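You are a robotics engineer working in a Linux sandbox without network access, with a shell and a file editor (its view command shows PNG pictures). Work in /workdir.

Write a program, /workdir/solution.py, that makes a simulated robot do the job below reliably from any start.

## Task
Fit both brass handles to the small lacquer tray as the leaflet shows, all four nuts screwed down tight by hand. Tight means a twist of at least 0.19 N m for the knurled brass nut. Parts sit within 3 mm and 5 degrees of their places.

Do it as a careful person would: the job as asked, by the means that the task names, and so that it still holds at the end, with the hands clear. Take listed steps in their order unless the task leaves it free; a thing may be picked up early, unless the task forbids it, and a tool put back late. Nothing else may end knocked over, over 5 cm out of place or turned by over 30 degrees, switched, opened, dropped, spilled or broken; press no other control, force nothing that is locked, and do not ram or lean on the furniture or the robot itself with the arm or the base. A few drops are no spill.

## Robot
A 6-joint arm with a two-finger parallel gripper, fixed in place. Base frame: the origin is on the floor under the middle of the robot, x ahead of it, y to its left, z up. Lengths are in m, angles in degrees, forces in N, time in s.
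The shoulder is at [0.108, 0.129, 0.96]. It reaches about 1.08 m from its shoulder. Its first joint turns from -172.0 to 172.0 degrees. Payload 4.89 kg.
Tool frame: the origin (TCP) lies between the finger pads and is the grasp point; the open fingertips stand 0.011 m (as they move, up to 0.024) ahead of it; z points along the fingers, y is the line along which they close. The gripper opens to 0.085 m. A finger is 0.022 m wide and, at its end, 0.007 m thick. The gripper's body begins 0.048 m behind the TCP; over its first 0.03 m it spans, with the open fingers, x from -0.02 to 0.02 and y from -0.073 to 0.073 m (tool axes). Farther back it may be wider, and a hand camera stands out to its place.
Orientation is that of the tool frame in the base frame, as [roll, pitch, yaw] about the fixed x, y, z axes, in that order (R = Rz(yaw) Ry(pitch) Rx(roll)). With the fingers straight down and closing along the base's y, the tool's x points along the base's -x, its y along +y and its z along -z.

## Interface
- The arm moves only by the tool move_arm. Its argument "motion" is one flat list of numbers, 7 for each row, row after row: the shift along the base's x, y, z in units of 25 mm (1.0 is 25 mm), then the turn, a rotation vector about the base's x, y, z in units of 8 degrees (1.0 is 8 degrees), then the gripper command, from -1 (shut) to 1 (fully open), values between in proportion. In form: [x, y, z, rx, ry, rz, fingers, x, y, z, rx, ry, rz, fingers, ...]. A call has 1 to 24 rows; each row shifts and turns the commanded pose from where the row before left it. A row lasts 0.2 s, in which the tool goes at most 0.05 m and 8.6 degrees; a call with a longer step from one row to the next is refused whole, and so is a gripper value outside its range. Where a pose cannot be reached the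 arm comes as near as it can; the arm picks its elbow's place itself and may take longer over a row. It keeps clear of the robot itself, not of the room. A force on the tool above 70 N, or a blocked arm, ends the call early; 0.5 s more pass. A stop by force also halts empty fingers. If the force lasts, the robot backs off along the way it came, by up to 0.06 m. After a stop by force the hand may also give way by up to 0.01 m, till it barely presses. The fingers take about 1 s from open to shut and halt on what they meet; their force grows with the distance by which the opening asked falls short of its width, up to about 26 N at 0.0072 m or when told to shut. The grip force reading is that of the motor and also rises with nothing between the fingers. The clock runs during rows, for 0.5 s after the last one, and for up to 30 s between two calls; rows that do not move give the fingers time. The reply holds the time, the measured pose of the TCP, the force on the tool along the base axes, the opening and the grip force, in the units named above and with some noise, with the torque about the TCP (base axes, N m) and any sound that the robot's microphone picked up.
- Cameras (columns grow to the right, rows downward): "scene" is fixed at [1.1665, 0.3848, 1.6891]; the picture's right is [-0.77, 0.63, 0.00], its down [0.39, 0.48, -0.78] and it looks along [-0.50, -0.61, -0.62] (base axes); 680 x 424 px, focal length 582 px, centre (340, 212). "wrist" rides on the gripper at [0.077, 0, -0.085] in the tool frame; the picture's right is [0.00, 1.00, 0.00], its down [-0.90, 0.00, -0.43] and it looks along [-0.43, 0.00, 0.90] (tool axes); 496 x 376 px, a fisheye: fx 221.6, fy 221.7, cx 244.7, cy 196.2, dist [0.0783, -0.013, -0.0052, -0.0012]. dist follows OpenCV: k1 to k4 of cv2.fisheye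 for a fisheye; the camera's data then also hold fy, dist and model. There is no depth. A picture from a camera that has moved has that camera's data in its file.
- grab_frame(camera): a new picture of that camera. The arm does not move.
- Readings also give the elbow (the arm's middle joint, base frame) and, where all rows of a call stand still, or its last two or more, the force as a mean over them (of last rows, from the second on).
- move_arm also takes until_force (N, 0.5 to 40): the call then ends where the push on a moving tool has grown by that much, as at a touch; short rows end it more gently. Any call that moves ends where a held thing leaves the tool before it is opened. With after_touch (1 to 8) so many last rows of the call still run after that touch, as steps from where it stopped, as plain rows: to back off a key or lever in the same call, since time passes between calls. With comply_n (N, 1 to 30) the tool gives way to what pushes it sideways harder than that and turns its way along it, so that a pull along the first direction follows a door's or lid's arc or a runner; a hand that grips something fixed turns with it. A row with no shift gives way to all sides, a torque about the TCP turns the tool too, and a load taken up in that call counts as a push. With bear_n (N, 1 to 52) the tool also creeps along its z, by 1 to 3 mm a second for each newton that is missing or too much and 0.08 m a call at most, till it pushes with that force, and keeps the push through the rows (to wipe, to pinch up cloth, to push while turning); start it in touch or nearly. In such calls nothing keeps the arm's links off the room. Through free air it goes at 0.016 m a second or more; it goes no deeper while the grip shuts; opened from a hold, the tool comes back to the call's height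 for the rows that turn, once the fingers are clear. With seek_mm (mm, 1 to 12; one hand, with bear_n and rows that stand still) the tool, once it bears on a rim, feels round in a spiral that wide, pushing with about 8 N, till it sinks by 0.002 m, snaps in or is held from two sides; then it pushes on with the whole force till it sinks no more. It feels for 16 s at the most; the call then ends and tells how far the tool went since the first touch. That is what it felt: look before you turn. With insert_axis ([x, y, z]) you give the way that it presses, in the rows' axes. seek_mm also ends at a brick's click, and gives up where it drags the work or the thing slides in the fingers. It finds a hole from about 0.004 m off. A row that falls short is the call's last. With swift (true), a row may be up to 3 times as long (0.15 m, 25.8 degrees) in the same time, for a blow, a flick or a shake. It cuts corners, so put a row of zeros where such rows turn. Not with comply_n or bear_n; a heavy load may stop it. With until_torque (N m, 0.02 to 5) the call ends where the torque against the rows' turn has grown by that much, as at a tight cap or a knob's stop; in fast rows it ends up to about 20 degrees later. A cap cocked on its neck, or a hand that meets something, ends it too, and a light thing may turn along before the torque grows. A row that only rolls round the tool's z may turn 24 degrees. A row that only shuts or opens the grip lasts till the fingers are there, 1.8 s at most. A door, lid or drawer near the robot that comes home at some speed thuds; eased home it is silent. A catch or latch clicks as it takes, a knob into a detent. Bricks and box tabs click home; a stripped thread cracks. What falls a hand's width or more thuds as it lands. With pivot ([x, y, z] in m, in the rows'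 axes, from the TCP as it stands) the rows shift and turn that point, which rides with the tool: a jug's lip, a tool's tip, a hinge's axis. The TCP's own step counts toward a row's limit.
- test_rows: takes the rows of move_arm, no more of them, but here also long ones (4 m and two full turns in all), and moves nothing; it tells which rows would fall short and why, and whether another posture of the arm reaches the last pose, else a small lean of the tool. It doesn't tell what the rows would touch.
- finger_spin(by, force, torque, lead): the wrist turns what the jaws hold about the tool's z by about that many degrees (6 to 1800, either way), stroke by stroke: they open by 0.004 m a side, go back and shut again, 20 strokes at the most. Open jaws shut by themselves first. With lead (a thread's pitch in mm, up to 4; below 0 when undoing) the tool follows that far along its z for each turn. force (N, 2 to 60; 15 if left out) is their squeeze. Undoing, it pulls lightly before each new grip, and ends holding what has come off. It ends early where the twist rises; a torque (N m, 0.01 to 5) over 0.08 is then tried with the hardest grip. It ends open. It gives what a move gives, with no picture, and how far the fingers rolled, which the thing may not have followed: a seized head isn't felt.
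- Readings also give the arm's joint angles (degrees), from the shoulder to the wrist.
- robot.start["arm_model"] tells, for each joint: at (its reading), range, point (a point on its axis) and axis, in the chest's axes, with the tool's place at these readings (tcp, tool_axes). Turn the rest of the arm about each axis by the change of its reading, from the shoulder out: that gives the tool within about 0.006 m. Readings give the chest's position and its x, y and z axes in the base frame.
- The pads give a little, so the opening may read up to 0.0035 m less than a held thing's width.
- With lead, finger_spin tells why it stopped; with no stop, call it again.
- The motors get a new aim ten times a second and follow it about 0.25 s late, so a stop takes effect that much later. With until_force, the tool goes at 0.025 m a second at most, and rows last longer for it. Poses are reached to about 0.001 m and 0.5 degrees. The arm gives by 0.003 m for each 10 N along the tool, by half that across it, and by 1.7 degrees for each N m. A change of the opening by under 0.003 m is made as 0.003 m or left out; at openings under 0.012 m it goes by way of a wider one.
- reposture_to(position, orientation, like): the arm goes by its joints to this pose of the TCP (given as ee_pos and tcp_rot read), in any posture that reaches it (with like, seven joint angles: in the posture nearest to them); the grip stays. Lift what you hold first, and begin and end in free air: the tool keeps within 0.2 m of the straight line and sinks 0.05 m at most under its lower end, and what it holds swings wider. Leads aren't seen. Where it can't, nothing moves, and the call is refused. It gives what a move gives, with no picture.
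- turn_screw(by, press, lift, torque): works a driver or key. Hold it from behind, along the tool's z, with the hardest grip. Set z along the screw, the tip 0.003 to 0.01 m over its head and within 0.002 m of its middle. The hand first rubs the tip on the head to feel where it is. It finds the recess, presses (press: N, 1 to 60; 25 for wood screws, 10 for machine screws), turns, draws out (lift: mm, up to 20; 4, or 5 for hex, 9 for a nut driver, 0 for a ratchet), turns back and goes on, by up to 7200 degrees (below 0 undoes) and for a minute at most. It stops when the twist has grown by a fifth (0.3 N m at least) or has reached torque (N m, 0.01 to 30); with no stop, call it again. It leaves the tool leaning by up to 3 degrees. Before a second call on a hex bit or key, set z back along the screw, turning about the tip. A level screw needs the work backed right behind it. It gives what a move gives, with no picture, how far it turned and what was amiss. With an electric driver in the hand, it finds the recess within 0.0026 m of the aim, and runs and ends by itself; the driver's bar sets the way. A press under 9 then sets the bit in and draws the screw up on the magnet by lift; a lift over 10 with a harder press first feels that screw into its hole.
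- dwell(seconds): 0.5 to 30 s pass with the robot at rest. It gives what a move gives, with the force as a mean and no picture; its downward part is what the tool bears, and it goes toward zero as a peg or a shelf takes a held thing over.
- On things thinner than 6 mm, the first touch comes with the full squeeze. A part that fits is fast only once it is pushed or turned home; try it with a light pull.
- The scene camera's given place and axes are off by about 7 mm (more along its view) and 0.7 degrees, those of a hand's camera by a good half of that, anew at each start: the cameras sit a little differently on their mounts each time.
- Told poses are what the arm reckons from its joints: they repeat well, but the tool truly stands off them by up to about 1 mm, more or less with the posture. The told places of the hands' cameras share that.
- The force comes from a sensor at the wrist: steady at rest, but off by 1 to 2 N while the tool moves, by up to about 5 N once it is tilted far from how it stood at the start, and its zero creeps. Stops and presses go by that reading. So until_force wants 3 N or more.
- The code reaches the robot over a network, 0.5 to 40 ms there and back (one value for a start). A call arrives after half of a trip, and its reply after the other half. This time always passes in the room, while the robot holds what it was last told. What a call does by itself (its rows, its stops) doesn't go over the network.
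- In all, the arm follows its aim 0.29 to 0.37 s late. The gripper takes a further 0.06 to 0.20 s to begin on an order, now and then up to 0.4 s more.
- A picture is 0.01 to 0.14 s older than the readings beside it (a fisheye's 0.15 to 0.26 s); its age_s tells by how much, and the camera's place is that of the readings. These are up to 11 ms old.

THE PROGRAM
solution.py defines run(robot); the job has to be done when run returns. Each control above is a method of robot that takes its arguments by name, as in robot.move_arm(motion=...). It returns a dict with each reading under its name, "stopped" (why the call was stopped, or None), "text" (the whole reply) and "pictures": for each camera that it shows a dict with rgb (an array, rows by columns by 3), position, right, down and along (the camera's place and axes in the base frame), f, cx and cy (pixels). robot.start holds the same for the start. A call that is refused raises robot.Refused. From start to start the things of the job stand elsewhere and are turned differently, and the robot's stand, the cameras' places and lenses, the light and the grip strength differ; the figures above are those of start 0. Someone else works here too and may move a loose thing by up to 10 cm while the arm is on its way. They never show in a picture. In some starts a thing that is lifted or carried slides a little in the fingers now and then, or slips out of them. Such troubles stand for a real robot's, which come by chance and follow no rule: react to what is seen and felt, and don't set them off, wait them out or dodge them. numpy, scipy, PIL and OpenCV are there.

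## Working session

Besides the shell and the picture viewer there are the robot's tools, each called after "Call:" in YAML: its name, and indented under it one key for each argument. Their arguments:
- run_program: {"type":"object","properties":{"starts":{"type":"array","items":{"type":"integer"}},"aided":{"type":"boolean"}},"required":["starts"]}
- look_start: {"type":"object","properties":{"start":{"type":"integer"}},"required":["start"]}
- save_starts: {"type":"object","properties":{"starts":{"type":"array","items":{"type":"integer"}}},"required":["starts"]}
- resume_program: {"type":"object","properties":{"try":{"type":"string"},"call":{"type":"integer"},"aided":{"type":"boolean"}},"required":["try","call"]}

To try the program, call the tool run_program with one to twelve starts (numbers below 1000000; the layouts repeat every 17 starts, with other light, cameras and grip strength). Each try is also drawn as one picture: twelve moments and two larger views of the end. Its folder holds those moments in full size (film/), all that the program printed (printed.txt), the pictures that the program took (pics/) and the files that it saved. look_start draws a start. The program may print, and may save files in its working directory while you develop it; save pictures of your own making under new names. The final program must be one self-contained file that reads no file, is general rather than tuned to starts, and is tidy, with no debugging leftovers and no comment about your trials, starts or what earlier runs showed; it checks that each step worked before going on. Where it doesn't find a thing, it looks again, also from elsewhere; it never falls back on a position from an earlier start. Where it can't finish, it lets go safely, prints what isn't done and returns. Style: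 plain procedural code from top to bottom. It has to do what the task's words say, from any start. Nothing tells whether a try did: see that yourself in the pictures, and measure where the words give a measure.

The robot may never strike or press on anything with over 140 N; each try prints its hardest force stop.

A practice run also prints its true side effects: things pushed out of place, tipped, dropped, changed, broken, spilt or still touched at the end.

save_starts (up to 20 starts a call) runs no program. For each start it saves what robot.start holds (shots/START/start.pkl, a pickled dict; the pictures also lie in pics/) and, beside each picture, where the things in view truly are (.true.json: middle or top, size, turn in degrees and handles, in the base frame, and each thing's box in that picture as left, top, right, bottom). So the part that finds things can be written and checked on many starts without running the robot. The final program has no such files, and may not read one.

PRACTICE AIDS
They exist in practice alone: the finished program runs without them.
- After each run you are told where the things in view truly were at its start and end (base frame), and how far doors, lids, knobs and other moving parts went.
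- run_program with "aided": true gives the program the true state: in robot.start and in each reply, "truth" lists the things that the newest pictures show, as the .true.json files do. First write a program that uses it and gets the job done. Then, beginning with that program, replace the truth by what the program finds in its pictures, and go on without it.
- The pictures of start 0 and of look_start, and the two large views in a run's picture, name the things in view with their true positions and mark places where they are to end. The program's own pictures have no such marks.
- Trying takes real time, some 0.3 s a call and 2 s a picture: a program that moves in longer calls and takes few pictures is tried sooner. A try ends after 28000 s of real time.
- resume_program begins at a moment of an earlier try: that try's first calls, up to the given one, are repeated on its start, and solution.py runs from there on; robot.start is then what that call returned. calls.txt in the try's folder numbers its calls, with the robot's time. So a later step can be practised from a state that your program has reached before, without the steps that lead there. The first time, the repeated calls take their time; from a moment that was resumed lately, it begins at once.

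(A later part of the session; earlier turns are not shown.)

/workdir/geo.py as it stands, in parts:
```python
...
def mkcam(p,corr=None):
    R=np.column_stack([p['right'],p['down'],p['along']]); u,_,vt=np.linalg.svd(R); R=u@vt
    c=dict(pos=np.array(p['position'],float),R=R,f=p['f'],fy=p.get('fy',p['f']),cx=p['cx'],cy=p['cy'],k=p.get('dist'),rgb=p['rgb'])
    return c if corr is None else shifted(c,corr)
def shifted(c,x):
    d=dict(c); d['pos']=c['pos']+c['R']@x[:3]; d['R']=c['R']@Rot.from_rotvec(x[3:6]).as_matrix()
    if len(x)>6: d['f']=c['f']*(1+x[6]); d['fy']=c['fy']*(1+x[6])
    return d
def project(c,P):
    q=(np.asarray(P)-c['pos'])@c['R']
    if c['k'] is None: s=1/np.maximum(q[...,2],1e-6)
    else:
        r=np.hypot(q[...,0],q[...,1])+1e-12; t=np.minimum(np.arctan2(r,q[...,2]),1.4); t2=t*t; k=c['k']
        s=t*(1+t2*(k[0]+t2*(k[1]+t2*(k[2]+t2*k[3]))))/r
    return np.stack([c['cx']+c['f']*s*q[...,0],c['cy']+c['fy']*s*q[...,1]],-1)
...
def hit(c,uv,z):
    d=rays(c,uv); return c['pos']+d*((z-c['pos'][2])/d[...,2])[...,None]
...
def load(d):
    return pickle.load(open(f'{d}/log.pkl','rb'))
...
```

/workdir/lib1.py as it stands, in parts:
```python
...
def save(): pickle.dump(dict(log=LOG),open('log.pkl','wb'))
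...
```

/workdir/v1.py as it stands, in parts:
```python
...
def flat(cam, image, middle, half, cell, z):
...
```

Call:
run_program:
  starts: [0,2,9,10,14,15]
  aided: true

```text
start 0: the program ran to its end; ended at 138 s after 183 calls; force stops 0; side effects: none; picture: runs/018_start0/film.png
truly, at the start (base frame, m): small lacquer tray middle [0.326, -0.442, 0.809], turned -175.0 degrees; brass post middle [0.737, -0.47, 0.788], turned 90.0 degrees; brass post middle [0.737, -0.279, 0.768], turned 5.0 degrees; brass post middle [0.716, -0.389, 0.788], turned 35.0 degrees; brass post middle [0.701, -0.477, 0.788], turned 56.0 degrees; brass handle bar middle [0.655, -0.432, 0.783], turned 180.0 degrees; brass handle bar middle [0.601, -0.432, 0.783], turned 180.0 degrees; knurled brass nut middle [0.801, -0.303, 0.775], turned 25.0 degrees; knurled brass nut middle [0.768, -0.403, 0.78], turned 0.0 degrees; knurled brass nut middle [0.806, -0.471, 0.775], turned -157.0 degrees; knurled brass nut middle [0.768, -0.519, 0.78], turned 0.0 degrees
truly, at the end (base frame, m): small lacquer tray middle [0.326, -0.442, 0.809], turned -175.0 degrees; brass post middle [0.737, -0.47, 0.788], turned 90.0 degrees; brass post middle [0.737, -0.279, 0.768], turned 5.0 degrees; brass post middle [0.716, -0.389, 0.788], turned 35.0 degrees; brass post middle [0.701, -0.477, 0.788], turned 56.0 degrees; brass handle bar middle [0.655, -0.432, 0.783], turned 180.0 degrees; brass handle bar middle [0.601, -0.432, 0.783], turned 180.0 degrees; knurled brass nut middle [0.801, -0.303, 0.775], turned 25.0 degrees; knurled brass nut middle [0.768, -0.403, 0.78], turned 0.0 degrees; knurled brass nut middle [0.806, -0.471, 0.775], turned -157.0 degrees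; knurled brass nut middle [0.768, -0.519, 0.78], turned 0.0 degrees; remote power key middle [0.672, -0.6, 0.784], slid to -0.0 (shut 0.0, open 0.002); handle parts board middle [0.685, -0.432, 0.77], turned 180.0 degrees; sponge middle [0.8, -0.65, 0.776]; remote mute key middle [0.69, -0.658, 0.784], slid to -0.0 (shut 0.0, open 0.002); television remote middle [0.68, -0.669, 0.772], turned 90.0 degrees
truly, parts that move: right table drawer slides from 0 (shut) to 330 (open) mm: 0 at the start, 0 to 0 on the way, 0 at the end; remote power key slides from 0 (shut) to 2 (open) mm: -0 at the start, -0 to -0 on the way, -0 at the end; remote louder key slides from 0 (shut) to 2 (open) mm: -0 at the start, -0 to -0 on the way, -0 at the end; remote quieter key slides from 0 (shut) to 2 (open) mm: -0 at the start, -0 to -0 on the way, -0 at the end; remote channel key slides from 0 (shut) to 2 (open) mm: -0 at the start, -0 to -0 on the way, -0 at the end; left table drawer slides from 0 (shut) to 330 (open) mm: 0 at the start, 0 to 0 on the way, 0 at the end; remote mute key slides from 0 (shut) to 2 (open) mm: -0 at the start, -0 to -0 on the way, -0 at the end
1 {0: [-60, -40, -20, 0, 20, 40], 15: [-60, -40, -20, 0, 20, 40], 25: [-60, -40, -20, 0, 20, 40], 35: [-60, -40, -20, 0, 20, 40], 45: [-60, -40, -20, 0, 20, 40]}
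-1 {0: [-60, -40, -20, 0, 20, 40], 15: [-60, -40, -20, 0, 20, 40], 25: [-60, -40, -20, 0, 20, 40], 35: [-60, -40, -20, 0, 20, 40], 45: [-60, -40, -20, 0, 20, 40]}
short [ 0.823 -0.54   0.9  ] [ 0.7902 -0.5358  0.9045] 95.0 0 None
short [ 0.892 -0.541  0.9  ] [ 0.8322 -0.4753  0.8994] 95.0 0 None
short [ 0.813 -0.548  0.9  ] [ 0.8274 -0.4863  0.8992] 95.0 0 None

start 2: the program ran to its end; ended at 134 s after 183 calls; force stops 0; side effects: none; picture: runs/018_start2/film.png
truly, at the start (base frame, m): small lacquer tray middle [0.195, -0.495, 0.809], turned 8.0 degrees; brass post middle [0.555, -0.353, 0.78], turned 74.0 degrees; brass post middle [0.58, -0.458, 0.788], turned -135.0 degrees; brass post middle [0.544, -0.447, 0.788], turned -171.0 degrees; brass post middle [0.56, -0.596, 0.788], turned 79.0 degrees; brass handle bar middle [0.505, -0.482, 0.783], turned -180.0 degrees; brass handle bar middle [0.451, -0.482, 0.783], turned -180.0 degrees; knurled brass nut middle [0.653, -0.355, 0.772], turned -90.0 degrees; knurled brass nut middle [0.618, -0.453, 0.78], turned 0.0 degrees; knurled brass nut middle [0.618, -0.511, 0.78], turned 0.0 degrees; knurled brass nut middle [0.627, -0.64, 0.773], turned -177.0 degrees; tray leaflet middle [0.261, -0.753, 0.893], turned -179.0 degrees
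truly, at the end (base frame, m): small lacquer tray middle [0.195, -0.495, 0.809], turned 8.0 degrees; brass post middle [0.555, -0.353, 0.78], turned 74.0 degrees; brass post middle [0.58, -0.458, 0.788], turned -135.0 degrees; brass post middle [0.544, -0.447, 0.788], turned -171.0 degrees; brass post middle [0.56, -0.596, 0.788], turned 79.0 degrees; brass handle bar middle [0.505, -0.482, 0.783], turned -180.0 degrees; brass handle bar middle [0.451, -0.482, 0.783], turned -180.0 degrees; knurled brass nut middle [0.653, -0.355, 0.772], turned -90.0 degrees; knurled brass nut middle [0.618, -0.453, 0.78], turned 0.0 degrees; knurled brass nut middle [0.618, -0.511, 0.78], turned 0.0 degrees; knurled brass nut middle [0.627, -0.64, 0.773], turned -177.0 degrees; sponge middle [0.65, -0.701, 0.776]; remote channel key middle [0.54, -0.684, 0.784], slid to -0.0 (shut 0.0, open 0.002); remote power key middle [0.522, -0.65, 0.784], slid to -0.0 (shut 0.0, open 0.002); remote mute key middle [0.54, -0.708, 0.784], slid to -0.0 (shut 0.0, open 0.002); remote louder key middle [0.52, -0.684, 0.784], slid to -0.0 (shut 0.0, open 0.002)
truly, parts that move: left table drawer slides from 0 (shut) to 330 (open) mm: 0 at the start, 0 to 0 on the way, 0 at the end; remote power key slides from 0 (shut) to 2 (open) mm: -0 at the start, -0 to -0 on the way, -0 at the end; remote louder key slides from 0 (shut) to 2 (open) mm: -0 at the start, -0 to -0 on the way, -0 at the end; remote channel key slides from 0 (shut) to 2 (open) mm: -0 at the start, -0 to -0 on the way, -0 at the end; remote quieter key slides from 0 (shut) to 2 (open) mm: -0 at the start, -0 to -0 on the way, -0 at the end; remote mute key slides from 0 (shut) to 2 (open) mm: -0 at the start, -0 to -0 on the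 way, -0 at the end
1 {0: [], 15: [-60, -40, -20, 0], 25: [-60, -40, -20, 0, 20], 35: [-60, -40, -20, 0, 20, 40], 45: [-60, -40, -20, 0, 20, 40]}
-1 {0: [-60, -40, -20, 0, 20, 40], 15: [-60, -40, -20, 0, 20, 40], 25: [-60, -40, -20, 0, 20, 40], 35: [-60, -40, -20, 0, 20, 40], 45: [-60, -40, -20, 0, 20, 40]}

start 9: the program ran to its end; ended at 134 s after 183 calls; force stops 0; side effects: none; picture: runs/018_start9/film.png
truly, at the start (base frame, m): small lacquer tray middle [0.35, -0.467, 0.809], turned -178.0 degrees; brass post middle [0.82, -0.509, 0.768], turned -90.0 degrees; brass post middle [0.769, -0.305, 0.78], turned -65.0 degrees; brass post middle [0.714, -0.303, 0.78], turned 91.0 degrees; brass post middle [0.69, -0.545, 0.788], turned 155.0 degrees; brass handle bar middle [0.655, -0.432, 0.783], turned 180.0 degrees; brass handle bar middle [0.601, -0.432, 0.783], turned 180.0 degrees; knurled brass nut middle [0.768, -0.345, 0.78], turned 0.0 degrees; knurled brass nut middle [0.712, -0.383, 0.78], turned -168.0 degrees; knurled brass nut middle [0.772, -0.442, 0.78], turned -90.0 degrees; knurled brass nut middle [0.821, -0.562, 0.772], turned 131.0 degrees
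truly, at the end (base frame, m): small lacquer tray middle [0.35, -0.467, 0.809], turned -178.0 degrees; brass post middle [0.82, -0.509, 0.768], turned -90.0 degrees; brass post middle [0.769, -0.305, 0.78], turned -65.0 degrees; brass post middle [0.714, -0.303, 0.78], turned 91.0 degrees; brass post middle [0.69, -0.545, 0.788], turned 155.0 degrees; brass handle bar middle [0.655, -0.432, 0.783], turned 180.0 degrees; brass handle bar middle [0.601, -0.432, 0.783], turned 180.0 degrees; knurled brass nut middle [0.768, -0.345, 0.78], turned 0.0 degrees; knurled brass nut middle [0.712, -0.383, 0.78], turned -168.0 degrees; knurled brass nut middle [0.772, -0.442, 0.78], turned -90.0 degrees; knurled brass nut middle [0.821, -0.562, 0.772], turned 131.0 degrees; sponge middle [0.8, -0.65, 0.776]; remote power key middle [0.672, -0.6, 0.784], slid to -0.0 (shut 0.0, open 0.002); remote louder key middle [0.67, -0.634, 0.784], slid to -0.0 (shut 0.0, open 0.002); handle parts board middle [0.685, -0.432, 0.77], turned 180.0 degrees; television remote middle [0.68, -0.669, 0.772], turned 90.0 degrees
truly, parts that move: remote power key slides from 0 (shut) to 2 (open) mm: -0 at the start, -0 to -0 on the way, -0 at the end; remote quieter key slides from 0 (shut) to 2 (open) mm: -0 at the start, -0 to -0 on the way, -0 at the end; remote channel key slides from 0 (shut) to 2 (open) mm: -0 at the start, -0 to -0 on the way, -0 at the end; remote louder key slides from 0 (shut) to 2 (open) mm: -0 at the start, -0 to -0 on the way, -0 at the end; right table drawer slides from 0 (shut) to 330 (open) mm: 0 at the start, 0 to 0 on the way, 0 at the end; left table drawer slides from 0 (shut) to 330 (open) mm: 0 at the start, 0 to 0 on the way, 0 at the end; remote mute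 key slides from 0 (shut) to 2 (open) mm: -0 at the start, -0 to -0 on the way, -0 at the end
1 {0: [-60, -40, -20, 0, 20, 40], 15: [-60, -40, -20, 0, 20, 40], 25: [-60, -40, -20, 0, 20, 40], 35: [-60, -40, -20, 0, 20, 40], 45: [-60, -40, -20, 0, 20, 40]}
-1 {0: [-60, -40, -20, 0, 20, 40], 15: [-60, -40, -20, 0, 20, 40], 25: [-60, -40, -20, 0, 20, 40], 35: [-60, -40, -20, 0, 20, 40], 45: [-60, -40, -20, 0, 20, 40]}
short [ 0.805 -0.526  0.95 ] [ 0.8029 -0.4982  0.9499] 2.0000000000000098 0 None
short [ 0.903 -0.583  0.9  ] [ 0.7629 -0.5672  0.9155] 92.00000000000001 0 None
short [ 0.823 -0.586  0.9  ] [ 0.7641 -0.5679  0.9148] 92.00000000000001 0 None
short [ 0.82  -0.509  0.9  ] [ 0.8009 -0.5253  0.8994] 92.00000000000001 0 None
short [ 0.855 -0.516  0.9  ] [ 0.8256 -0.4892  0.9005] 92.00000000000001 0 None
short [ 0.747 -0.645  0.9  ] [ 0.751  -0.589   0.8998] 2.0000000000000098 0 None
short [ 0.821 -0.562  0.9  ] [ 0.7927 -0.5357  0.8993] 2.0000000000000098 0 None

start 10: the program ran to its end; ended at 144 s after 183 calls; force stops 0; side effects: none; picture: runs/018_start10/film.png
truly, at the start (base frame, m): small lacquer tray middle [0.261, -0.445, 0.809], turned -172.0 degrees; brass post middle [0.646, -0.5, 0.788], turned 71.0 degrees; brass post middle [0.613, -0.403, 0.788], turned 0.0 degrees; brass post middle [0.593, -0.509, 0.788], turned 50.0 degrees; brass post middle [0.649, -0.304, 0.78], turned 68.0 degrees; brass handle bar middle [0.555, -0.432, 0.783], turned 180.0 degrees; brass handle bar middle [0.501, -0.432, 0.783], turned 180.0 degrees; knurled brass nut middle [0.65, -0.372, 0.78], turned 80.0 degrees; knurled brass nut middle [0.734, -0.39, 0.773], turned 157.0 degrees; knurled brass nut middle [0.597, -0.465, 0.78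], turned 34.0 degrees; knurled brass nut middle [0.656, -0.592, 0.772], turned -158.0 degrees; tray leaflet middle [0.25, -0.705, 0.893], turned 180.0 degrees; teaspoon middle [-0.14, -0.64, 0.767], turned 80.0 degrees; right table drawer middle [-0.1, -0.46, 0.65], slid to 0.0 (shut 0.0, open 0.33)
truly, at the end (base frame, m): small lacquer tray middle [0.261, -0.445, 0.809], turned -172.0 degrees; brass post middle [0.646, -0.5, 0.788], turned 71.0 degrees; brass post middle [0.613, -0.403, 0.788], turned 0.0 degrees; brass post middle [0.593, -0.509, 0.788], turned 50.0 degrees; brass post middle [0.649, -0.304, 0.78], turned 68.0 degrees; brass handle bar middle [0.555, -0.432, 0.783], turned 180.0 degrees; brass handle bar middle [0.501, -0.432, 0.783], turned 180.0 degrees; knurled brass nut middle [0.65, -0.372, 0.78], turned 80.0 degrees; knurled brass nut middle [0.734, -0.39, 0.773], turned 157.0 degrees; knurled brass nut middle [0.597, -0.465, 0.78], turned 34.0 degrees; knurled brass nut middle [0.656, -0.592, 0.772], turned -158.0 degrees; remote channel key middle [0.59, -0.634, 0.784], slid to -0.0 (shut 0.0, open 0.002); sponge middle [0.7, -0.65, 0.776]; remote power key middle [0.572, -0.6, 0.784], slid to -0.0 (shut 0.0, open 0.002); remote mute key middle [0.59, -0.658, 0.784], slid to -0.0 (shut 0.0, open 0.002); remote louder key middle [0.57, -0.634, 0.784], slid to -0.0 (shut 0.0, open 0.002)
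truly, parts that move: right table drawer slides from 0 (shut) to 330 (open) mm: 0 at the start, 0 to 0 on the way, 0 at the end; left table drawer slides from 0 (shut) to 330 (open) mm: 0 at the start, 0 to 0 on the way, 0 at the end; remote power key slides from 0 (shut) to 2 (open) mm: -0 at the start, -0 to -0 on the way, -0 at the end; remote louder key slides from 0 (shut) to 2 (open) mm: -0 at the start, -0 to -0 on the way, -0 at the end; remote quieter key slides from 0 (shut) to 2 (open) mm: -0 at the start, -0 to -0 on the way, -0 at the end; remote channel key slides from 0 (shut) to 2 (open) mm: -0 at the start, -0 to -0 on the way, -0 at the end; remote mute key slides from 0 (shut) to 2 (open) mm: -0 at the start, -0 to -0 on the way, -0 at the end
1 {0: [], 15: [-60, -40, -20, 0, 20, 40], 25: [-60, -40, -20, 0, 20, 40], 35: [-60, -40, -20, 0, 20, 40], 45: [-60, -40, -20, 0, 20, 40]}
-1 {0: [-60, -40, -20, 0, 20, 40], 15: [-60, -40, -20, 0, 20, 40], 25: [-60, -40, -20, 0, 20, 40], 35: [-60, -40, -20, 0, 20, 40], 45: [-60, -40, -20, 0, 20, 40]}

start 14: the program ran to its end; ended at 135 s after 184 calls; force stops 0; side effects: none; picture: runs/018_start14/film.png
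truly, at the start (base frame, m): small lacquer tray middle [0.167, -0.436, 0.809], turned -175.0 degrees; brass post middle [0.582, -0.368, 0.788], turned 175.0 degrees; brass post middle [0.569, -0.415, 0.788], turned -155.0 degrees; brass post middle [0.671, -0.342, 0.768], turned 91.0 degrees; brass post middle [0.563, -0.519, 0.788], turned 0.0 degrees; brass handle bar middle [0.505, -0.432, 0.783], turned 180.0 degrees; brass handle bar middle [0.451, -0.432, 0.783], turned 180.0 degrees; knurled brass nut middle [0.574, -0.303, 0.776], turned 0.0 degrees; knurled brass nut middle [0.618, -0.403, 0.78], turned 0.0 degrees; knurled brass nut middle [0.582, -0.481, 0.78], turned -111.0 degrees; knurled brass nut middle [0.667, -0.514, 0.773], turned -110.0 degrees; handle parts board middle [0.535, -0.432, 0.77], turned -180.0 degrees
truly, at the end (base frame, m): small lacquer tray middle [0.167, -0.436, 0.809], turned -175.0 degrees; brass post middle [0.582, -0.368, 0.788], turned 175.0 degrees; brass post middle [0.569, -0.415, 0.788], turned -155.0 degrees; brass post middle [0.671, -0.342, 0.768], turned 91.0 degrees; brass post middle [0.563, -0.519, 0.788], turned 0.0 degrees; brass handle bar middle [0.505, -0.432, 0.783], turned 180.0 degrees; brass handle bar middle [0.451, -0.432, 0.783], turned 180.0 degrees; knurled brass nut middle [0.574, -0.303, 0.776], turned 0.0 degrees; knurled brass nut middle [0.618, -0.403, 0.78], turned 0.0 degrees; knurled brass nut middle [0.582, -0.481, 0.78], turned -111.0 degrees; knurled brass nut middle [0.667, -0.514, 0.773], turned -110.0 degrees; sponge middle [0.65, -0.65, 0.776]; remote power key middle [0.522, -0.6, 0.784], slid to -0.0 (shut 0.0, open 0.002); handle parts board middle [0.535, -0.432, 0.77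], turned -180.0 degrees; remote louder key middle [0.52, -0.634, 0.784], slid to -0.0 (shut 0.0, open 0.002); coaster middle [0.77, -0.67, 0.763], turned -180.0 degrees
truly, parts that move: right table drawer slides from 0 (shut) to 330 (open) mm: 0 at the start, 0 to 0 on the way, 0 at the end; remote power key slides from 0 (shut) to 2 (open) mm: -0 at the start, -0 to -0 on the way, -0 at the end; remote louder key slides from 0 (shut) to 2 (open) mm: -0 at the start, -0 to -0 on the way, -0 at the end; remote quieter key slides from 0 (shut) to 2 (open) mm: -0 at the start, -0 to -0 on the way, -0 at the end; remote channel key slides from 0 (shut) to 2 (open) mm: -0 at the start, -0 to -0 on the way, -0 at the end; remote mute key slides from 0 (shut) to 2 (open) mm: -0 at the start, -0 to -0 on the way, -0 at the end; left table drawer slides from 0 (shut) to 330 (open) mm: 0 at the start, 0 to 0 on the way, 0 at the end
1 {0: [], 15: [], 25: [-60, -40, -20, 0], 35: [-60, -40, -20, 0, 20], 45: [-60, -40, -20, 0, 20]}
-1 {0: [-60, -40, -20, 0, 20, 40], 15: [-60, -40, -20, 0, 20, 40], 25: [-60, -40, -20, 0, 20, 40], 35: [-60, -40, -20, 0, 20, 40], 45: [-60, -40, -20, 0, 20, 40]}

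start 15: the program ran to its end; ended at 129 s after 183 calls; force stops 0; side effects: none; picture: runs/018_start15/film.png
truly, at the start (base frame, m): small lacquer tray middle [0.373, -0.48, 0.809], turned 178.0 degrees; brass post middle [0.805, -0.589, 0.78], turned 134.0 degrees; brass post middle [0.709, -0.33, 0.768], turned 6.0 degrees; brass post middle [0.713, -0.511, 0.788], turned 0.0 degrees; brass post middle [0.703, -0.479, 0.788], turned -175.0 degrees; brass handle bar middle [0.655, -0.482, 0.783], turned -180.0 degrees; brass handle bar middle [0.601, -0.482, 0.783], turned -180.0 degrees; knurled brass nut middle [0.786, -0.369, 0.78], turned 133.0 degrees; knurled brass nut middle [0.768, -0.453, 0.78], turned 0.0 degrees; knurled brass nut middle [0.768, -0.511, 0.78], turned 0.0 degrees; knurled brass nut middle [0.744, -0.613, 0.775], turned -73.0 degrees; tray leaflet middle [0.398, -0.743, 0.893], turned 174.0 degrees
truly, at the end (base frame, m): small lacquer tray middle [0.373, -0.48, 0.809], turned 178.0 degrees; brass post middle [0.805, -0.589, 0.78], turned 134.0 degrees; brass post middle [0.709, -0.33, 0.768], turned 6.0 degrees; brass post middle [0.713, -0.511, 0.788], turned 0.0 degrees; brass post middle [0.703, -0.479, 0.788], turned -175.0 degrees; brass handle bar middle [0.655, -0.482, 0.783], turned -180.0 degrees; brass handle bar middle [0.601, -0.482, 0.783], turned -180.0 degrees; knurled brass nut middle [0.786, -0.369, 0.78], turned 133.0 degrees; knurled brass nut middle [0.768, -0.453, 0.78], turned 0.0 degrees; knurled brass nut middle [0.768, -0.511, 0.78], turned 0.0 degrees; knurled brass nut middle [0.744, -0.613, 0.775], turned -73.0 degrees; remote power key middle [0.672, -0.65, 0.784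], slid to -0.0 (shut 0.0, open 0.002); remote channel key middle [0.69, -0.684, 0.784], slid to -0.0 (shut 0.0, open 0.002); remote louder key middle [0.67, -0.684, 0.784], slid to -0.0 (shut 0.0, open 0.002); remote mute key middle [0.69, -0.708, 0.784], slid to -0.0 (shut 0.0, open 0.002); remote quieter key middle [0.67, -0.708, 0.784], slid to -0.0 (shut 0.0, open 0.002)
truly, parts that move: remote power key slides from 0 (shut) to 2 (open) mm: -0 at the start, -0 to -0 on the way, -0 at the end; remote louder key slides from 0 (shut) to 2 (open) mm: -0 at the start, -0 to -0 on the way, -0 at the end; remote quieter key slides from 0 (shut) to 2 (open) mm: -0 at the start, -0 to -0 on the way, -0 at the end; remote channel key slides from 0 (shut) to 2 (open) mm: -0 at the start, -0 to -0 on the way, -0 at the end; right table drawer slides from 0 (shut) to 330 (open) mm: 0 at the start, 0 to 0 on the way, 0 at the end; left table drawer slides from 0 (shut) to 330 (open) mm: 0 at the start, 0 to 0 on the way, 0 at the end; remote mute key slides from 0 (shut) to 2 (open) mm: -0 at the start, -0 to -0 on the way, -0 at the end
1 {0: [-60, -40, -20, 0, 20, 40], 15: [-60, -40, -20, 0, 20, 40], 25: [-60, -40, -20, 0, 20, 40], 35: [-60, -40, -20, 0, 20, 40], 45: [-60, -40, -20, 0, 20, 40]}
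-1 {0: [-60, -40, -20, 0, 20, 40], 15: [-60, -40, -20, 0, 20, 40], 25: [-60, -40, -20, 0, 20, 40], 35: [-60, -40, -20, 0, 20, 40], 45: [-60, -40, -20, 0, 20, 40]}
short [ 0.823 -0.571  0.95 ] [ 0.826  -0.4632  0.9497] -2.0000000000000098 0 None
short [ 0.882 -0.669  0.9  ] [ 0.7142 -0.6211  0.9218] 87.99999999999999 0 None
short [ 0.802 -0.666  0.9  ] [ 0.715  -0.6206  0.9207] 87.99999999999999 0 None
short [ 0.722 -0.663  0.9  ] [ 0.7151 -0.6231  0.9185] 87.99999999999999 0 None
short [ 0.805 -0.589  0.9  ] [ 0.7183 -0.6211  0.9177] 87.99999999999999 0 None
short [ 0.79  -0.591  0.9  ] [ 0.7789 -0.555   0.9   ] 87.99999999999999 0 None
short [ 0.863 -0.449  0.9  ] [ 0.8377 -0.4682  0.9002] 87.99999999999999 0 None
short [ 0.845 -0.591  0.9  ] [ 0.8051 -0.521   0.8991] 87.99999999999999 0 None
short [ 0.765 -0.588  0.9  ] [ 0.7945 -0.5333  0.8985] 87.99999999999999 0 None
short [ 0.664 -0.69   0.9  ] [ 0.678  -0.6632  0.8999] -2.0000000000000098 0 None
short [ 0.744 -0.613  0.9  ] [ 0.736  -0.6039  0.8991] -2.0000000000000098 0 None
```

```bash
cd /workdir; cp solution.py collect.py
python - <<'E'
from geo import *
import glob
ims=[]
for d in ('017_start12','018_start2','018_start9','018_start14'):
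    L=load('runs/'+d)['log']
    ims.append(np.hstack([[l for l in L if l['tag']=='cal'][0]['pic']['rgb'],[l for l in L if l['tag']=='cal'][6]['pic']['rgb'],[l for l in L if l['tag']=='survey'][2]['pic']['rgb']])[:300])
cv2.imwrite('a.png',np.vstack(ims)[...,::-1])
E
```

```text
(no output)
```

View /workdir/a.png

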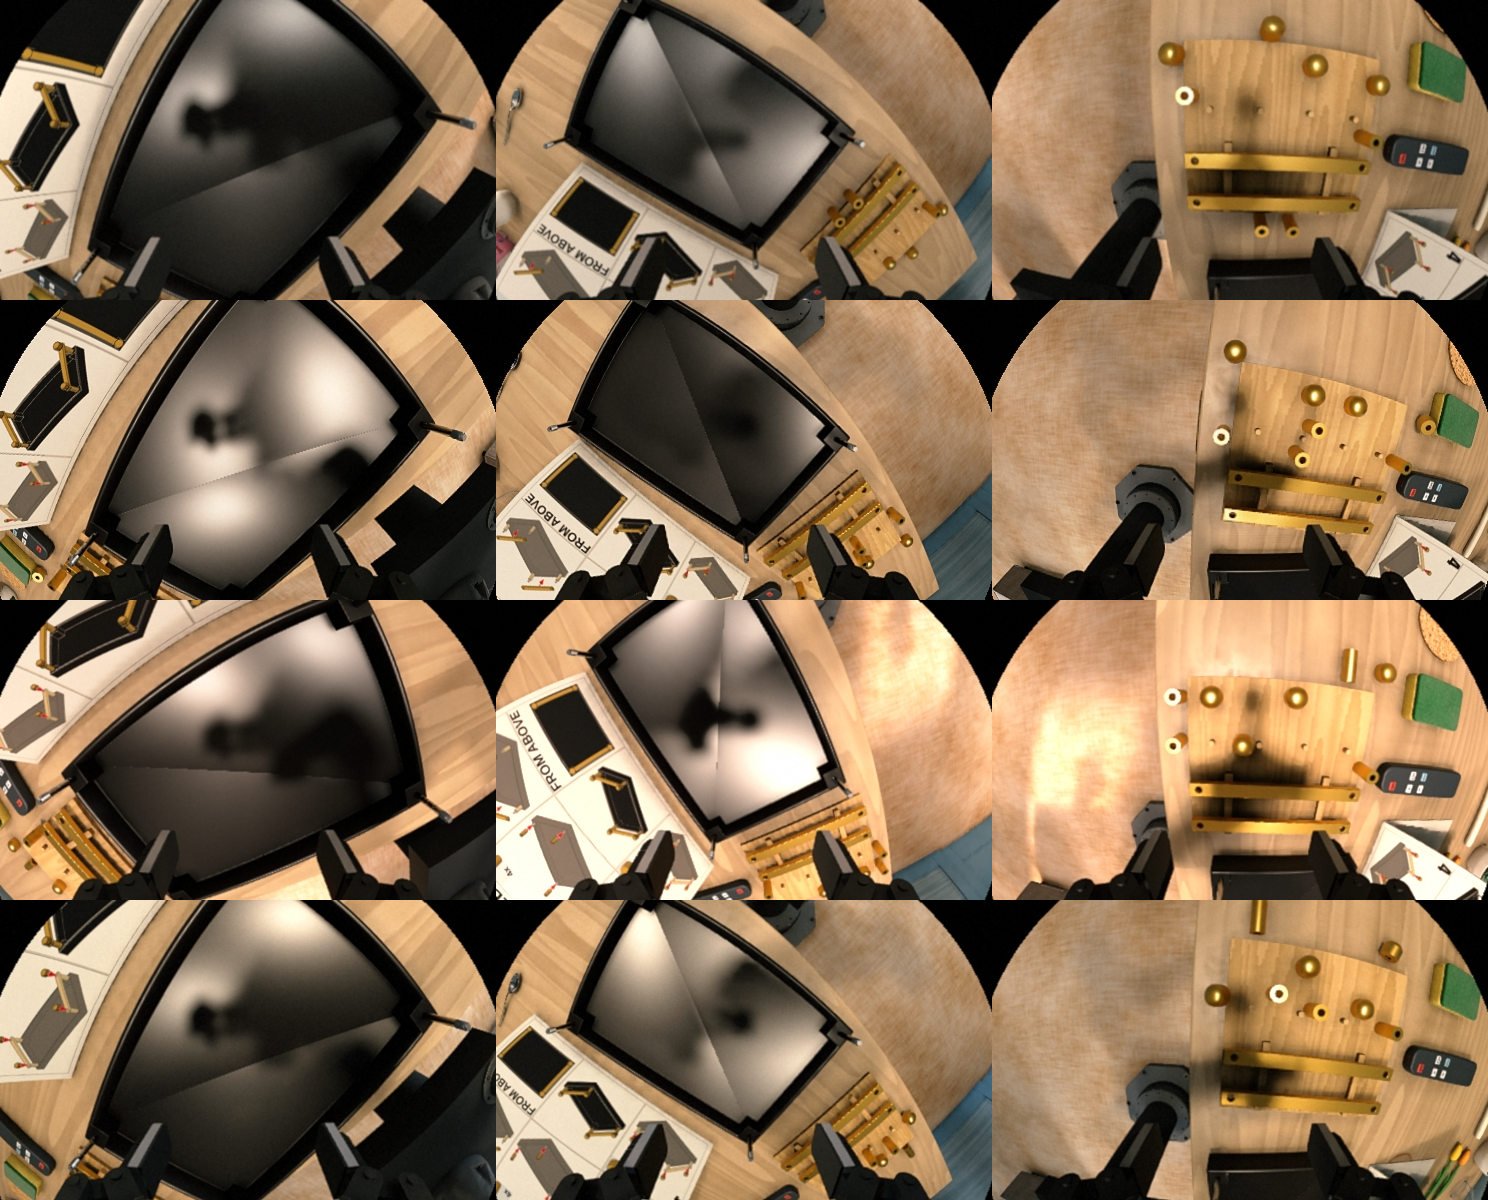

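```bash
cd /workdir
cat > v2.py <<'E'
from v1 import *
import glob,time,sys
DS=['017_start1','017_start12','018_start0','018_start2','018_start9','018_start10','018_start14','018_start15']
UP=np.array([0,0,1.])
def unit(a): return np.array([np.cos(a),np.sin(a),0])
def clear(cam,uv):
    du=uv[...,0]-cam['cx']; v=uv[...,1]
    return (np.hypot(du,v-cam['cy'])<232)&(v>3)&((v<216)|((abs(du)<55)&(v<305)))
def sample(img,uv):
    uv=uv.astype(np.float32); s=uv.shape[:-1]; uv=uv.reshape(-1,s[-1],2)
    return cv2.remap(img,uv[...,0],uv[...,1],cv2.INTER_CUBIC).reshape(*s,*img.shape[2:])
K=0.6
def rim_points(cam,tray,reach):
    img=cv2.GaussianBlur(cam['rgb'][...,0]-K*cam['rgb'][...,2].astype(np.float32),(0,0),.7)
    mid=np.array([*tray[:2],.7975]); out=[]
    offs=np.linspace(-reach,reach,61)
    for side in range(4):
        n,t=unit(tray[2]+side*np.pi/2),unit(tray[2]+(side+1)*np.pi/2); a,b=(.1796,.1196)[side%2],(.1196,.1796)[side%2]
        if (cam['pos']-mid)@n>a-.005: continue
        pts=mid+a*n+np.arange(.012-b,b-.012,.006)[:,None,None]*t+offs[:,None]*n
        uv=project(cam,pts); g=np.gradient(sample(img,uv),axis=1); k=g[:,2:-2].argmax(1)+2
        for i in np.flatnonzero(clear(cam,uv).all(1)):
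            w=np.maximum(g[i]-.5*g[i,k[i]],0)*(np.linalg.norm(uv[i]-uv[i,k[i]],axis=1)<2.5)
            if g[i,k[i]]/np.linalg.norm(uv[i,1]-uv[i,0])>4: out.append([*(w@uv[i]/w.sum()),side])
    return np.array(out).reshape(-1,3)
def fit_tray(cams,tray,free=True):
    x=np.r_[tray,np.zeros(6)]
    def miss(x):
        out=[x[3:]/[.004,.004,.004,.01,.01,.01]*(.3 if free else 1e3)]
        for cam,e in zip(cams,E):
            c=shifted(cam,x[3:]); p=hit(c,e[:,:2],.7975); a=x[2]+e[:,2]*np.pi/2
            d=(p[:,0]-x[0])*np.cos(a)+(p[:,1]-x[1])*np.sin(a)-np.where(e[:,2]%2,.1196,.1796)
            out.append(d*c['f']/np.linalg.norm(p-c['pos'],axis=1)**2*(c['pos'][2]-.7975))
        return np.concatenate(out)
    for reach,sc in ((.02,3),(.008,1),(.004,.3),(.004,.3)):
        E=[rim_points(shifted(c,x[3:]),x[:3],reach) for c in cams]
        r=least_squares(miss,x,loss='cauchy',f_scale=sc,x_scale=[.001,.001,.005]+[.001]*3+[.005]*3); x=r.x
    return x,r.fun[6:]
if __name__=='__main__':
  T=np.array([[0,-.902,-.431],[1,0,0],[0,-.431,.902]])
  for K in (0,.6,1.):
    for d in DS:
        D=load('runs/'+d); cams=[mkcam(l['pic']) for l in D['log'] if l['tag']=='cal']; t0=time.time()
        a=np.arctan2(D['u'][1],D['u'][0])
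        x,e=fit_tray(cams,[D['c'][0]+.006,D['c'][1]-.005,a+.03])
        print(K,d,((x[:2]-D['c'][:2])*1000).round(1),np.degrees(x[2]-a).round(2),'t',(T@x[3:6]*1000).round(1),np.degrees(x[6:]).round(2),len(e),np.median(abs(e)).round(2),(abs(e)<.7).mean().round(2),round(time.time()-t0,1))
        if K==.6: np.save(f'tcal_{d}.npy',x)
  for s in (0,2,14): x=np.load(f'cal{s}.npy'); print(s,(T@x[:3]*1000).round(1),np.degrees(x[3:6]).round(2))
E
python v2.py
```

```text
0 017_start1 [-0.1  1. ] 0.56 t [-4.1 -3.9  3.1] [-0.73 -0.25 -0.26] 1017 0.14 0.91 0.5
0 017_start12 [0.  0.2] -0.26 t [1.2 0.3 1.5] [0.09 0.09 0.29] 1015 0.1 0.98 0.4
0 018_start0 [0.5 0.6] 0.37 t [ 3.2  1.  -8. ] [-0.24 -0.24 -0.18] 1061 0.14 0.98 0.4
0 018_start2 [-0.7  0.4] -0.3 t [ 0.8  1.7 -9.8] [-0.08  0.18 -0.03] 1063 0.12 0.99 0.4
0 018_start9 [-0.2 -0.3] -0.01 t [  7.2  -0.5 -13.1] [-0.4  -0.38 -0.12] 1073 0.11 0.97 0.4
0 018_start10 [ 1.2 -0. ] 0.14 t [ 1.4  0.9 -5.1] [-0.48 -0.3   0.18] 1039 0.12 0.97 0.5
0 018_start14 [-0.3  0.4] 0.42 t [-1.9  0.8 -5.3] [-0.57  0.13  0.13] 1055 0.11 1.0 0.5
0 018_start15 [ 0.6 -0.4] -0.04 t [ 3.8  2.5 -5.3] [-0.17  0.03  0.49] 1049 0.12 0.93 0.5
0.6 017_start1 [-0.1  1. ] 0.55 t [-4.2 -3.9  3. ] [-0.71 -0.26 -0.25] 1008 0.13 0.93 0.6
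0.6 017_start12 [-0.   0.2] -0.25 t [1.2 0.4 1.4] [0.09 0.09 0.28] 1015 0.1 0.98 0.3
0.6 018_start0 [0.5 0.6] 0.39 t [ 3.1  0.9 -8.2] [-0.23 -0.22 -0.19] 1060 0.13 0.98 0.3
0.6 018_start2 [-0.7  0.4] -0.3 t [ 0.9  1.8 -9.9] [-0.09  0.17 -0.03] 1063 0.12 0.99 0.3
0.6 018_start9 [-0.2 -0.3] -0.01 t [  7.2  -0.6 -13.2] [-0.4  -0.36 -0.12] 1073 0.1 0.97 0.3
0.6 018_start10 [ 1.2 -0. ] 0.15 t [ 1.2  0.9 -5.3] [-0.45 -0.3   0.17] 1041 0.13 0.98 0.3
0.6 018_start14 [-0.3  0.4] 0.42 t [-1.9  0.9 -5.4] [-0.58  0.12  0.13] 1055 0.11 1.0 0.3
0.6 018_start15 [ 0.6 -0.4] -0.04 t [ 3.9  2.4 -5.4] [-0.19  0.06  0.49] 1049 0.13 0.92 0.5
1.0 017_start1 [0.  0.9] 0.57 t [-4.8 -4.1  2.6] [-0.6  -0.25 -0.26] 1003 0.16 0.94 0.4
1.0 017_start12 [-0.1  0.1] -0.24 t [0.8 0.5 1.2] [0.15 0.08 0.26] 1016 0.12 1.0 0.4
1.0 018_start0 [0.4 0.6] 0.41 t [ 2.5  0.8 -8.8] [-0.13 -0.2  -0.21] 1064 0.13 0.98 0.4
1.0 018_start2 [-0.7  0.3] -0.31 t [  0.7   2.  -10.1] [-0.1   0.15 -0.06] 1061 0.1 1.0 0.4
1.0 018_start9 [-0.3 -0.3] -0.02 t [  6.8  -0.8 -13.6] [-0.35 -0.34 -0.09] 1075 0.1 0.98 0.4
1.0 018_start10 [ 1.1 -0.1] 0.18 t [ 0.7  0.9 -5.8] [-0.36 -0.3   0.14] 1042 0.15 0.98 0.4
1.0 018_start14 [-0.3  0.4] 0.45 t [-2.3  1.1 -5.7] [-0.54  0.08  0.1 ] 1056 0.12 1.0 0.4
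1.0 018_start15 [ 0.5 -0.4] -0.02 t [ 3.5  2.  -5.8] [-0.15  0.13  0.51] 1050 0.15 0.92 0.5
0 [ 2.4  1.2 -8.9] [-0.07 -0.3  -0.11]
2 [  0.3   1.9 -10.3] [ 0.03  0.15 -0.04]
14 [-2.1  1.4 -5.2] [-0.52 -0.    0.35]
```

```bash
cd /workdir; sed -i 's/^K=0.6/K=1.0/; s/for K in (0,.6,1.)/for K in (1.,)/; s/if K==.6:/if K==1:/' v2.py; python v2.py >/dev/null; python - <<'E'
from v2 import *
rows=[]
for d in DS:
    D=load('runs/'+d); x=np.load(f'tcal_{d}.npy'); L=D['log']
    s=''
    for l in L:
        if l['tag'] in('cal','high'):
            y,e=fit_tray([mkcam(l['pic'],x[3:])],x[:3],False); s+=f"{((y[:2]-x[:2])*1000).round(1)}{np.median(abs(e)):.2f} "
    print(d[4:],s.replace('[ ','[').replace('  ',' '))
    row=[]
    for l in L:
        if l['tag']=='stud':
            su,sv=np.sign((l['s']-D['c'])@D['u']),np.sign((l['s']-D['c'])@D['v'])
            p=np.array([*x[:2],0])+su*.163*unit(x[2])+sv*.103*unit(x[2]+np.pi/2)
            c=mkcam(l['pic'],x[3:]); top,_,_=flat(c,c['rgb'],p,.012,.0002,.858); top=top.copy()
            for a in np.arange(0,6.28,.5): cv2.circle(top,(int(59.5+25*np.cos(a)),int(59.5+25*np.sin(a))),1,(255,0,0),-1)
            row.append(top)
    rows.append(np.vstack(row))
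cv2.imwrite('a.png',np.hstack(rows)[...,::-1])
E
```

```text
start1 [-0.1 0.9]0.23 [-0. -0.4]0.10 [ 8.7 369.8]nan [-0.  0.1]0.12 [ 41.6 1666.3]nan [-0.3 0. ]0.14 [-0. -0.2]0.18 [0.1 1.6]0.16 [0. -0.]0.15 
start12 [-0.1 0.1]0.15 [0.1 0. ]0.10 [0. 0.]0.07 [0.3 0. ]0.07 [0.2 -0.2]0.07 [-0.2 0.1]0.07 [-0.1 0. ]0.14 [-0.2 -0.1]0.11 [0. -0.]0.08 
start0 [0.5 0. ]0.17 [-0.4 -0.1]0.11 [0.3 0.3]0.12 [-0. -0.1]0.11 [-0.1 -0. ]0.11 [-0.  0.1]0.10 [-0.3 0.1]0.15 [0.1 0.1]0.11 [0.2 -0.2]0.09 
start2 [-0. -0.1]0.07 [0. 0.1]0.06 [0.2 0. ]0.09 [-0.1 -0.1]0.07 [-0.1 -0.1]0.09 [0.2 -0. ]0.06 [-0.3 0.2]0.07 [0.1 0. ]0.10 [-0.1 -0.1]0.06 
start9 [-0.4 0. ]0.18 [-0.1 -0.1]0.08 [0.1 0.3]0.11 [0.1 -0. ]0.08 [-0.1 -0. ]0.06 [-0.1 0.1]0.08 [-0.2 0.1]0.12 [0.2 0.1]0.09 [0.1 -0.1]0.07 
start10 [0.5 -0. ]0.21 [-0.5 -0. ]0.11 [-0. 0.]0.10 [0.3 0.1]0.14 [0.1 -0.1]0.09 [-0.  0.3]0.16 [-0.2 0.1]0.17 [0.3 -0.1]0.24 [0.1 -0. ]0.11 
start14 [-0.1 -0.1]0.17 [-0.3 0. ]0.11 [0.2 0.1]0.10 [0.1 -0.1]0.09 [-0.1 -0.1]0.08 [-0.  0.1]0.09 [-0.  0.2]0.10 [0.1 -0.1]0.14 [0. -0.2]0.10 
start15 [0.4 -0.4]0.15 [-0.8 0. ]0.10 [0.2 0.1]0.09 [0.1 0. ]0.12 [2.8 -0.2]0.15 [0.1 0.1]0.08 [-0. 0.]0.12 [1.5 -0.1]0.12 [0. -0.]0.12 
numpy/_core/fromnumeric.py:3860: RuntimeWarning: Mean of empty slice.
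  return _methods._mean(a, axis=axis, dtype=dtype,
numpy/_core/_methods.py:144: RuntimeWarning: invalid value encountered in scalar divide
  ret = ret.dtype.type(ret / rcount)
```

View /workdir/a.png

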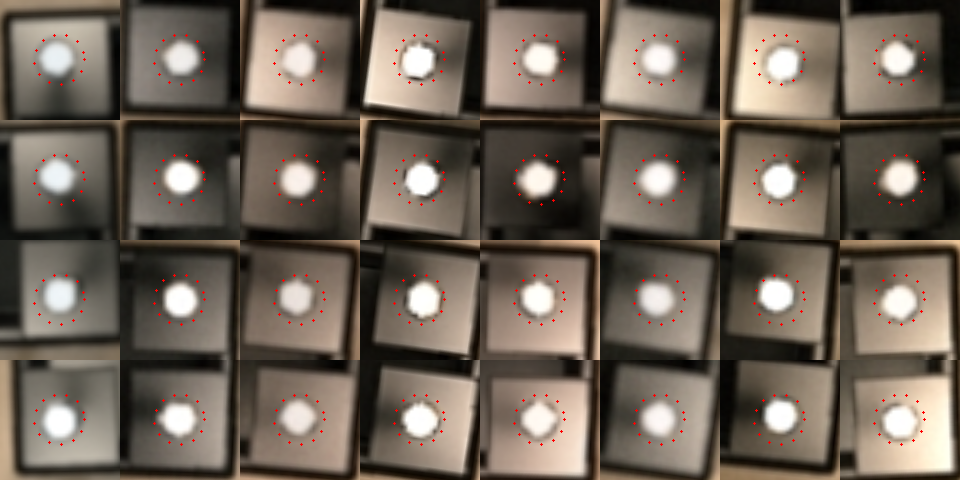

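```bash
cd /workdir; python - <<'E'
from v2 import *
L=load('runs/016_start4')['log']
ims=[]
for k,z in ((2,.779),(3,.779),(4,.779)):
    l=L[k]; c=mkcam(l['pic']); T=l['truth']; T=T['things'] if isinstance(T,dict) else T
    p=[t for t in T if 'nut' in t['name'] and t['centre'][0]<.42][0]['centre']
    top,_,_=flat(c,c['rgb'],p,.025,.000125,z); top=cv2.convertScaleAbs(top,alpha=1.6)
    top[::40,::4]=(0,0,255); top[::4,::40]=(0,0,255)
    ims.append(top)
cv2.imwrite('a.png',np.hstack(ims)[...,::-1])
rows=[]
for d in DS[1:]:
    D=load('runs/'+d); row=[]
    l=[l for l in D['log'] if l['tag']=='survey'][5]
    im=l['pic']['rgb'][:220,90:400].astype(np.float32); b=cv2.GaussianBlur(im,(0,0),.7)
    gb=np.log((b[...,1]+6)/(b[...,2]+6)); rg=np.log((b[...,0]+6)/(b[...,1]+6))
    f=lambda a,lo,hi:cv2.applyColorMap(np.clip((a-lo)/(hi-lo)*255,0,255).astype(np.uint8),cv2.COLORMAP_TURBO)[...,::-1]
    rows.append(np.hstack([im.astype(np.uint8),f(gb,0,1.6),f(rg,0,.8),f(gb-rg,-.2,1.)]))
cv2.imwrite('b.png',np.vstack(rows[::2]+rows[5:6])[...,::-1])
E
```

```text
(no output)
```

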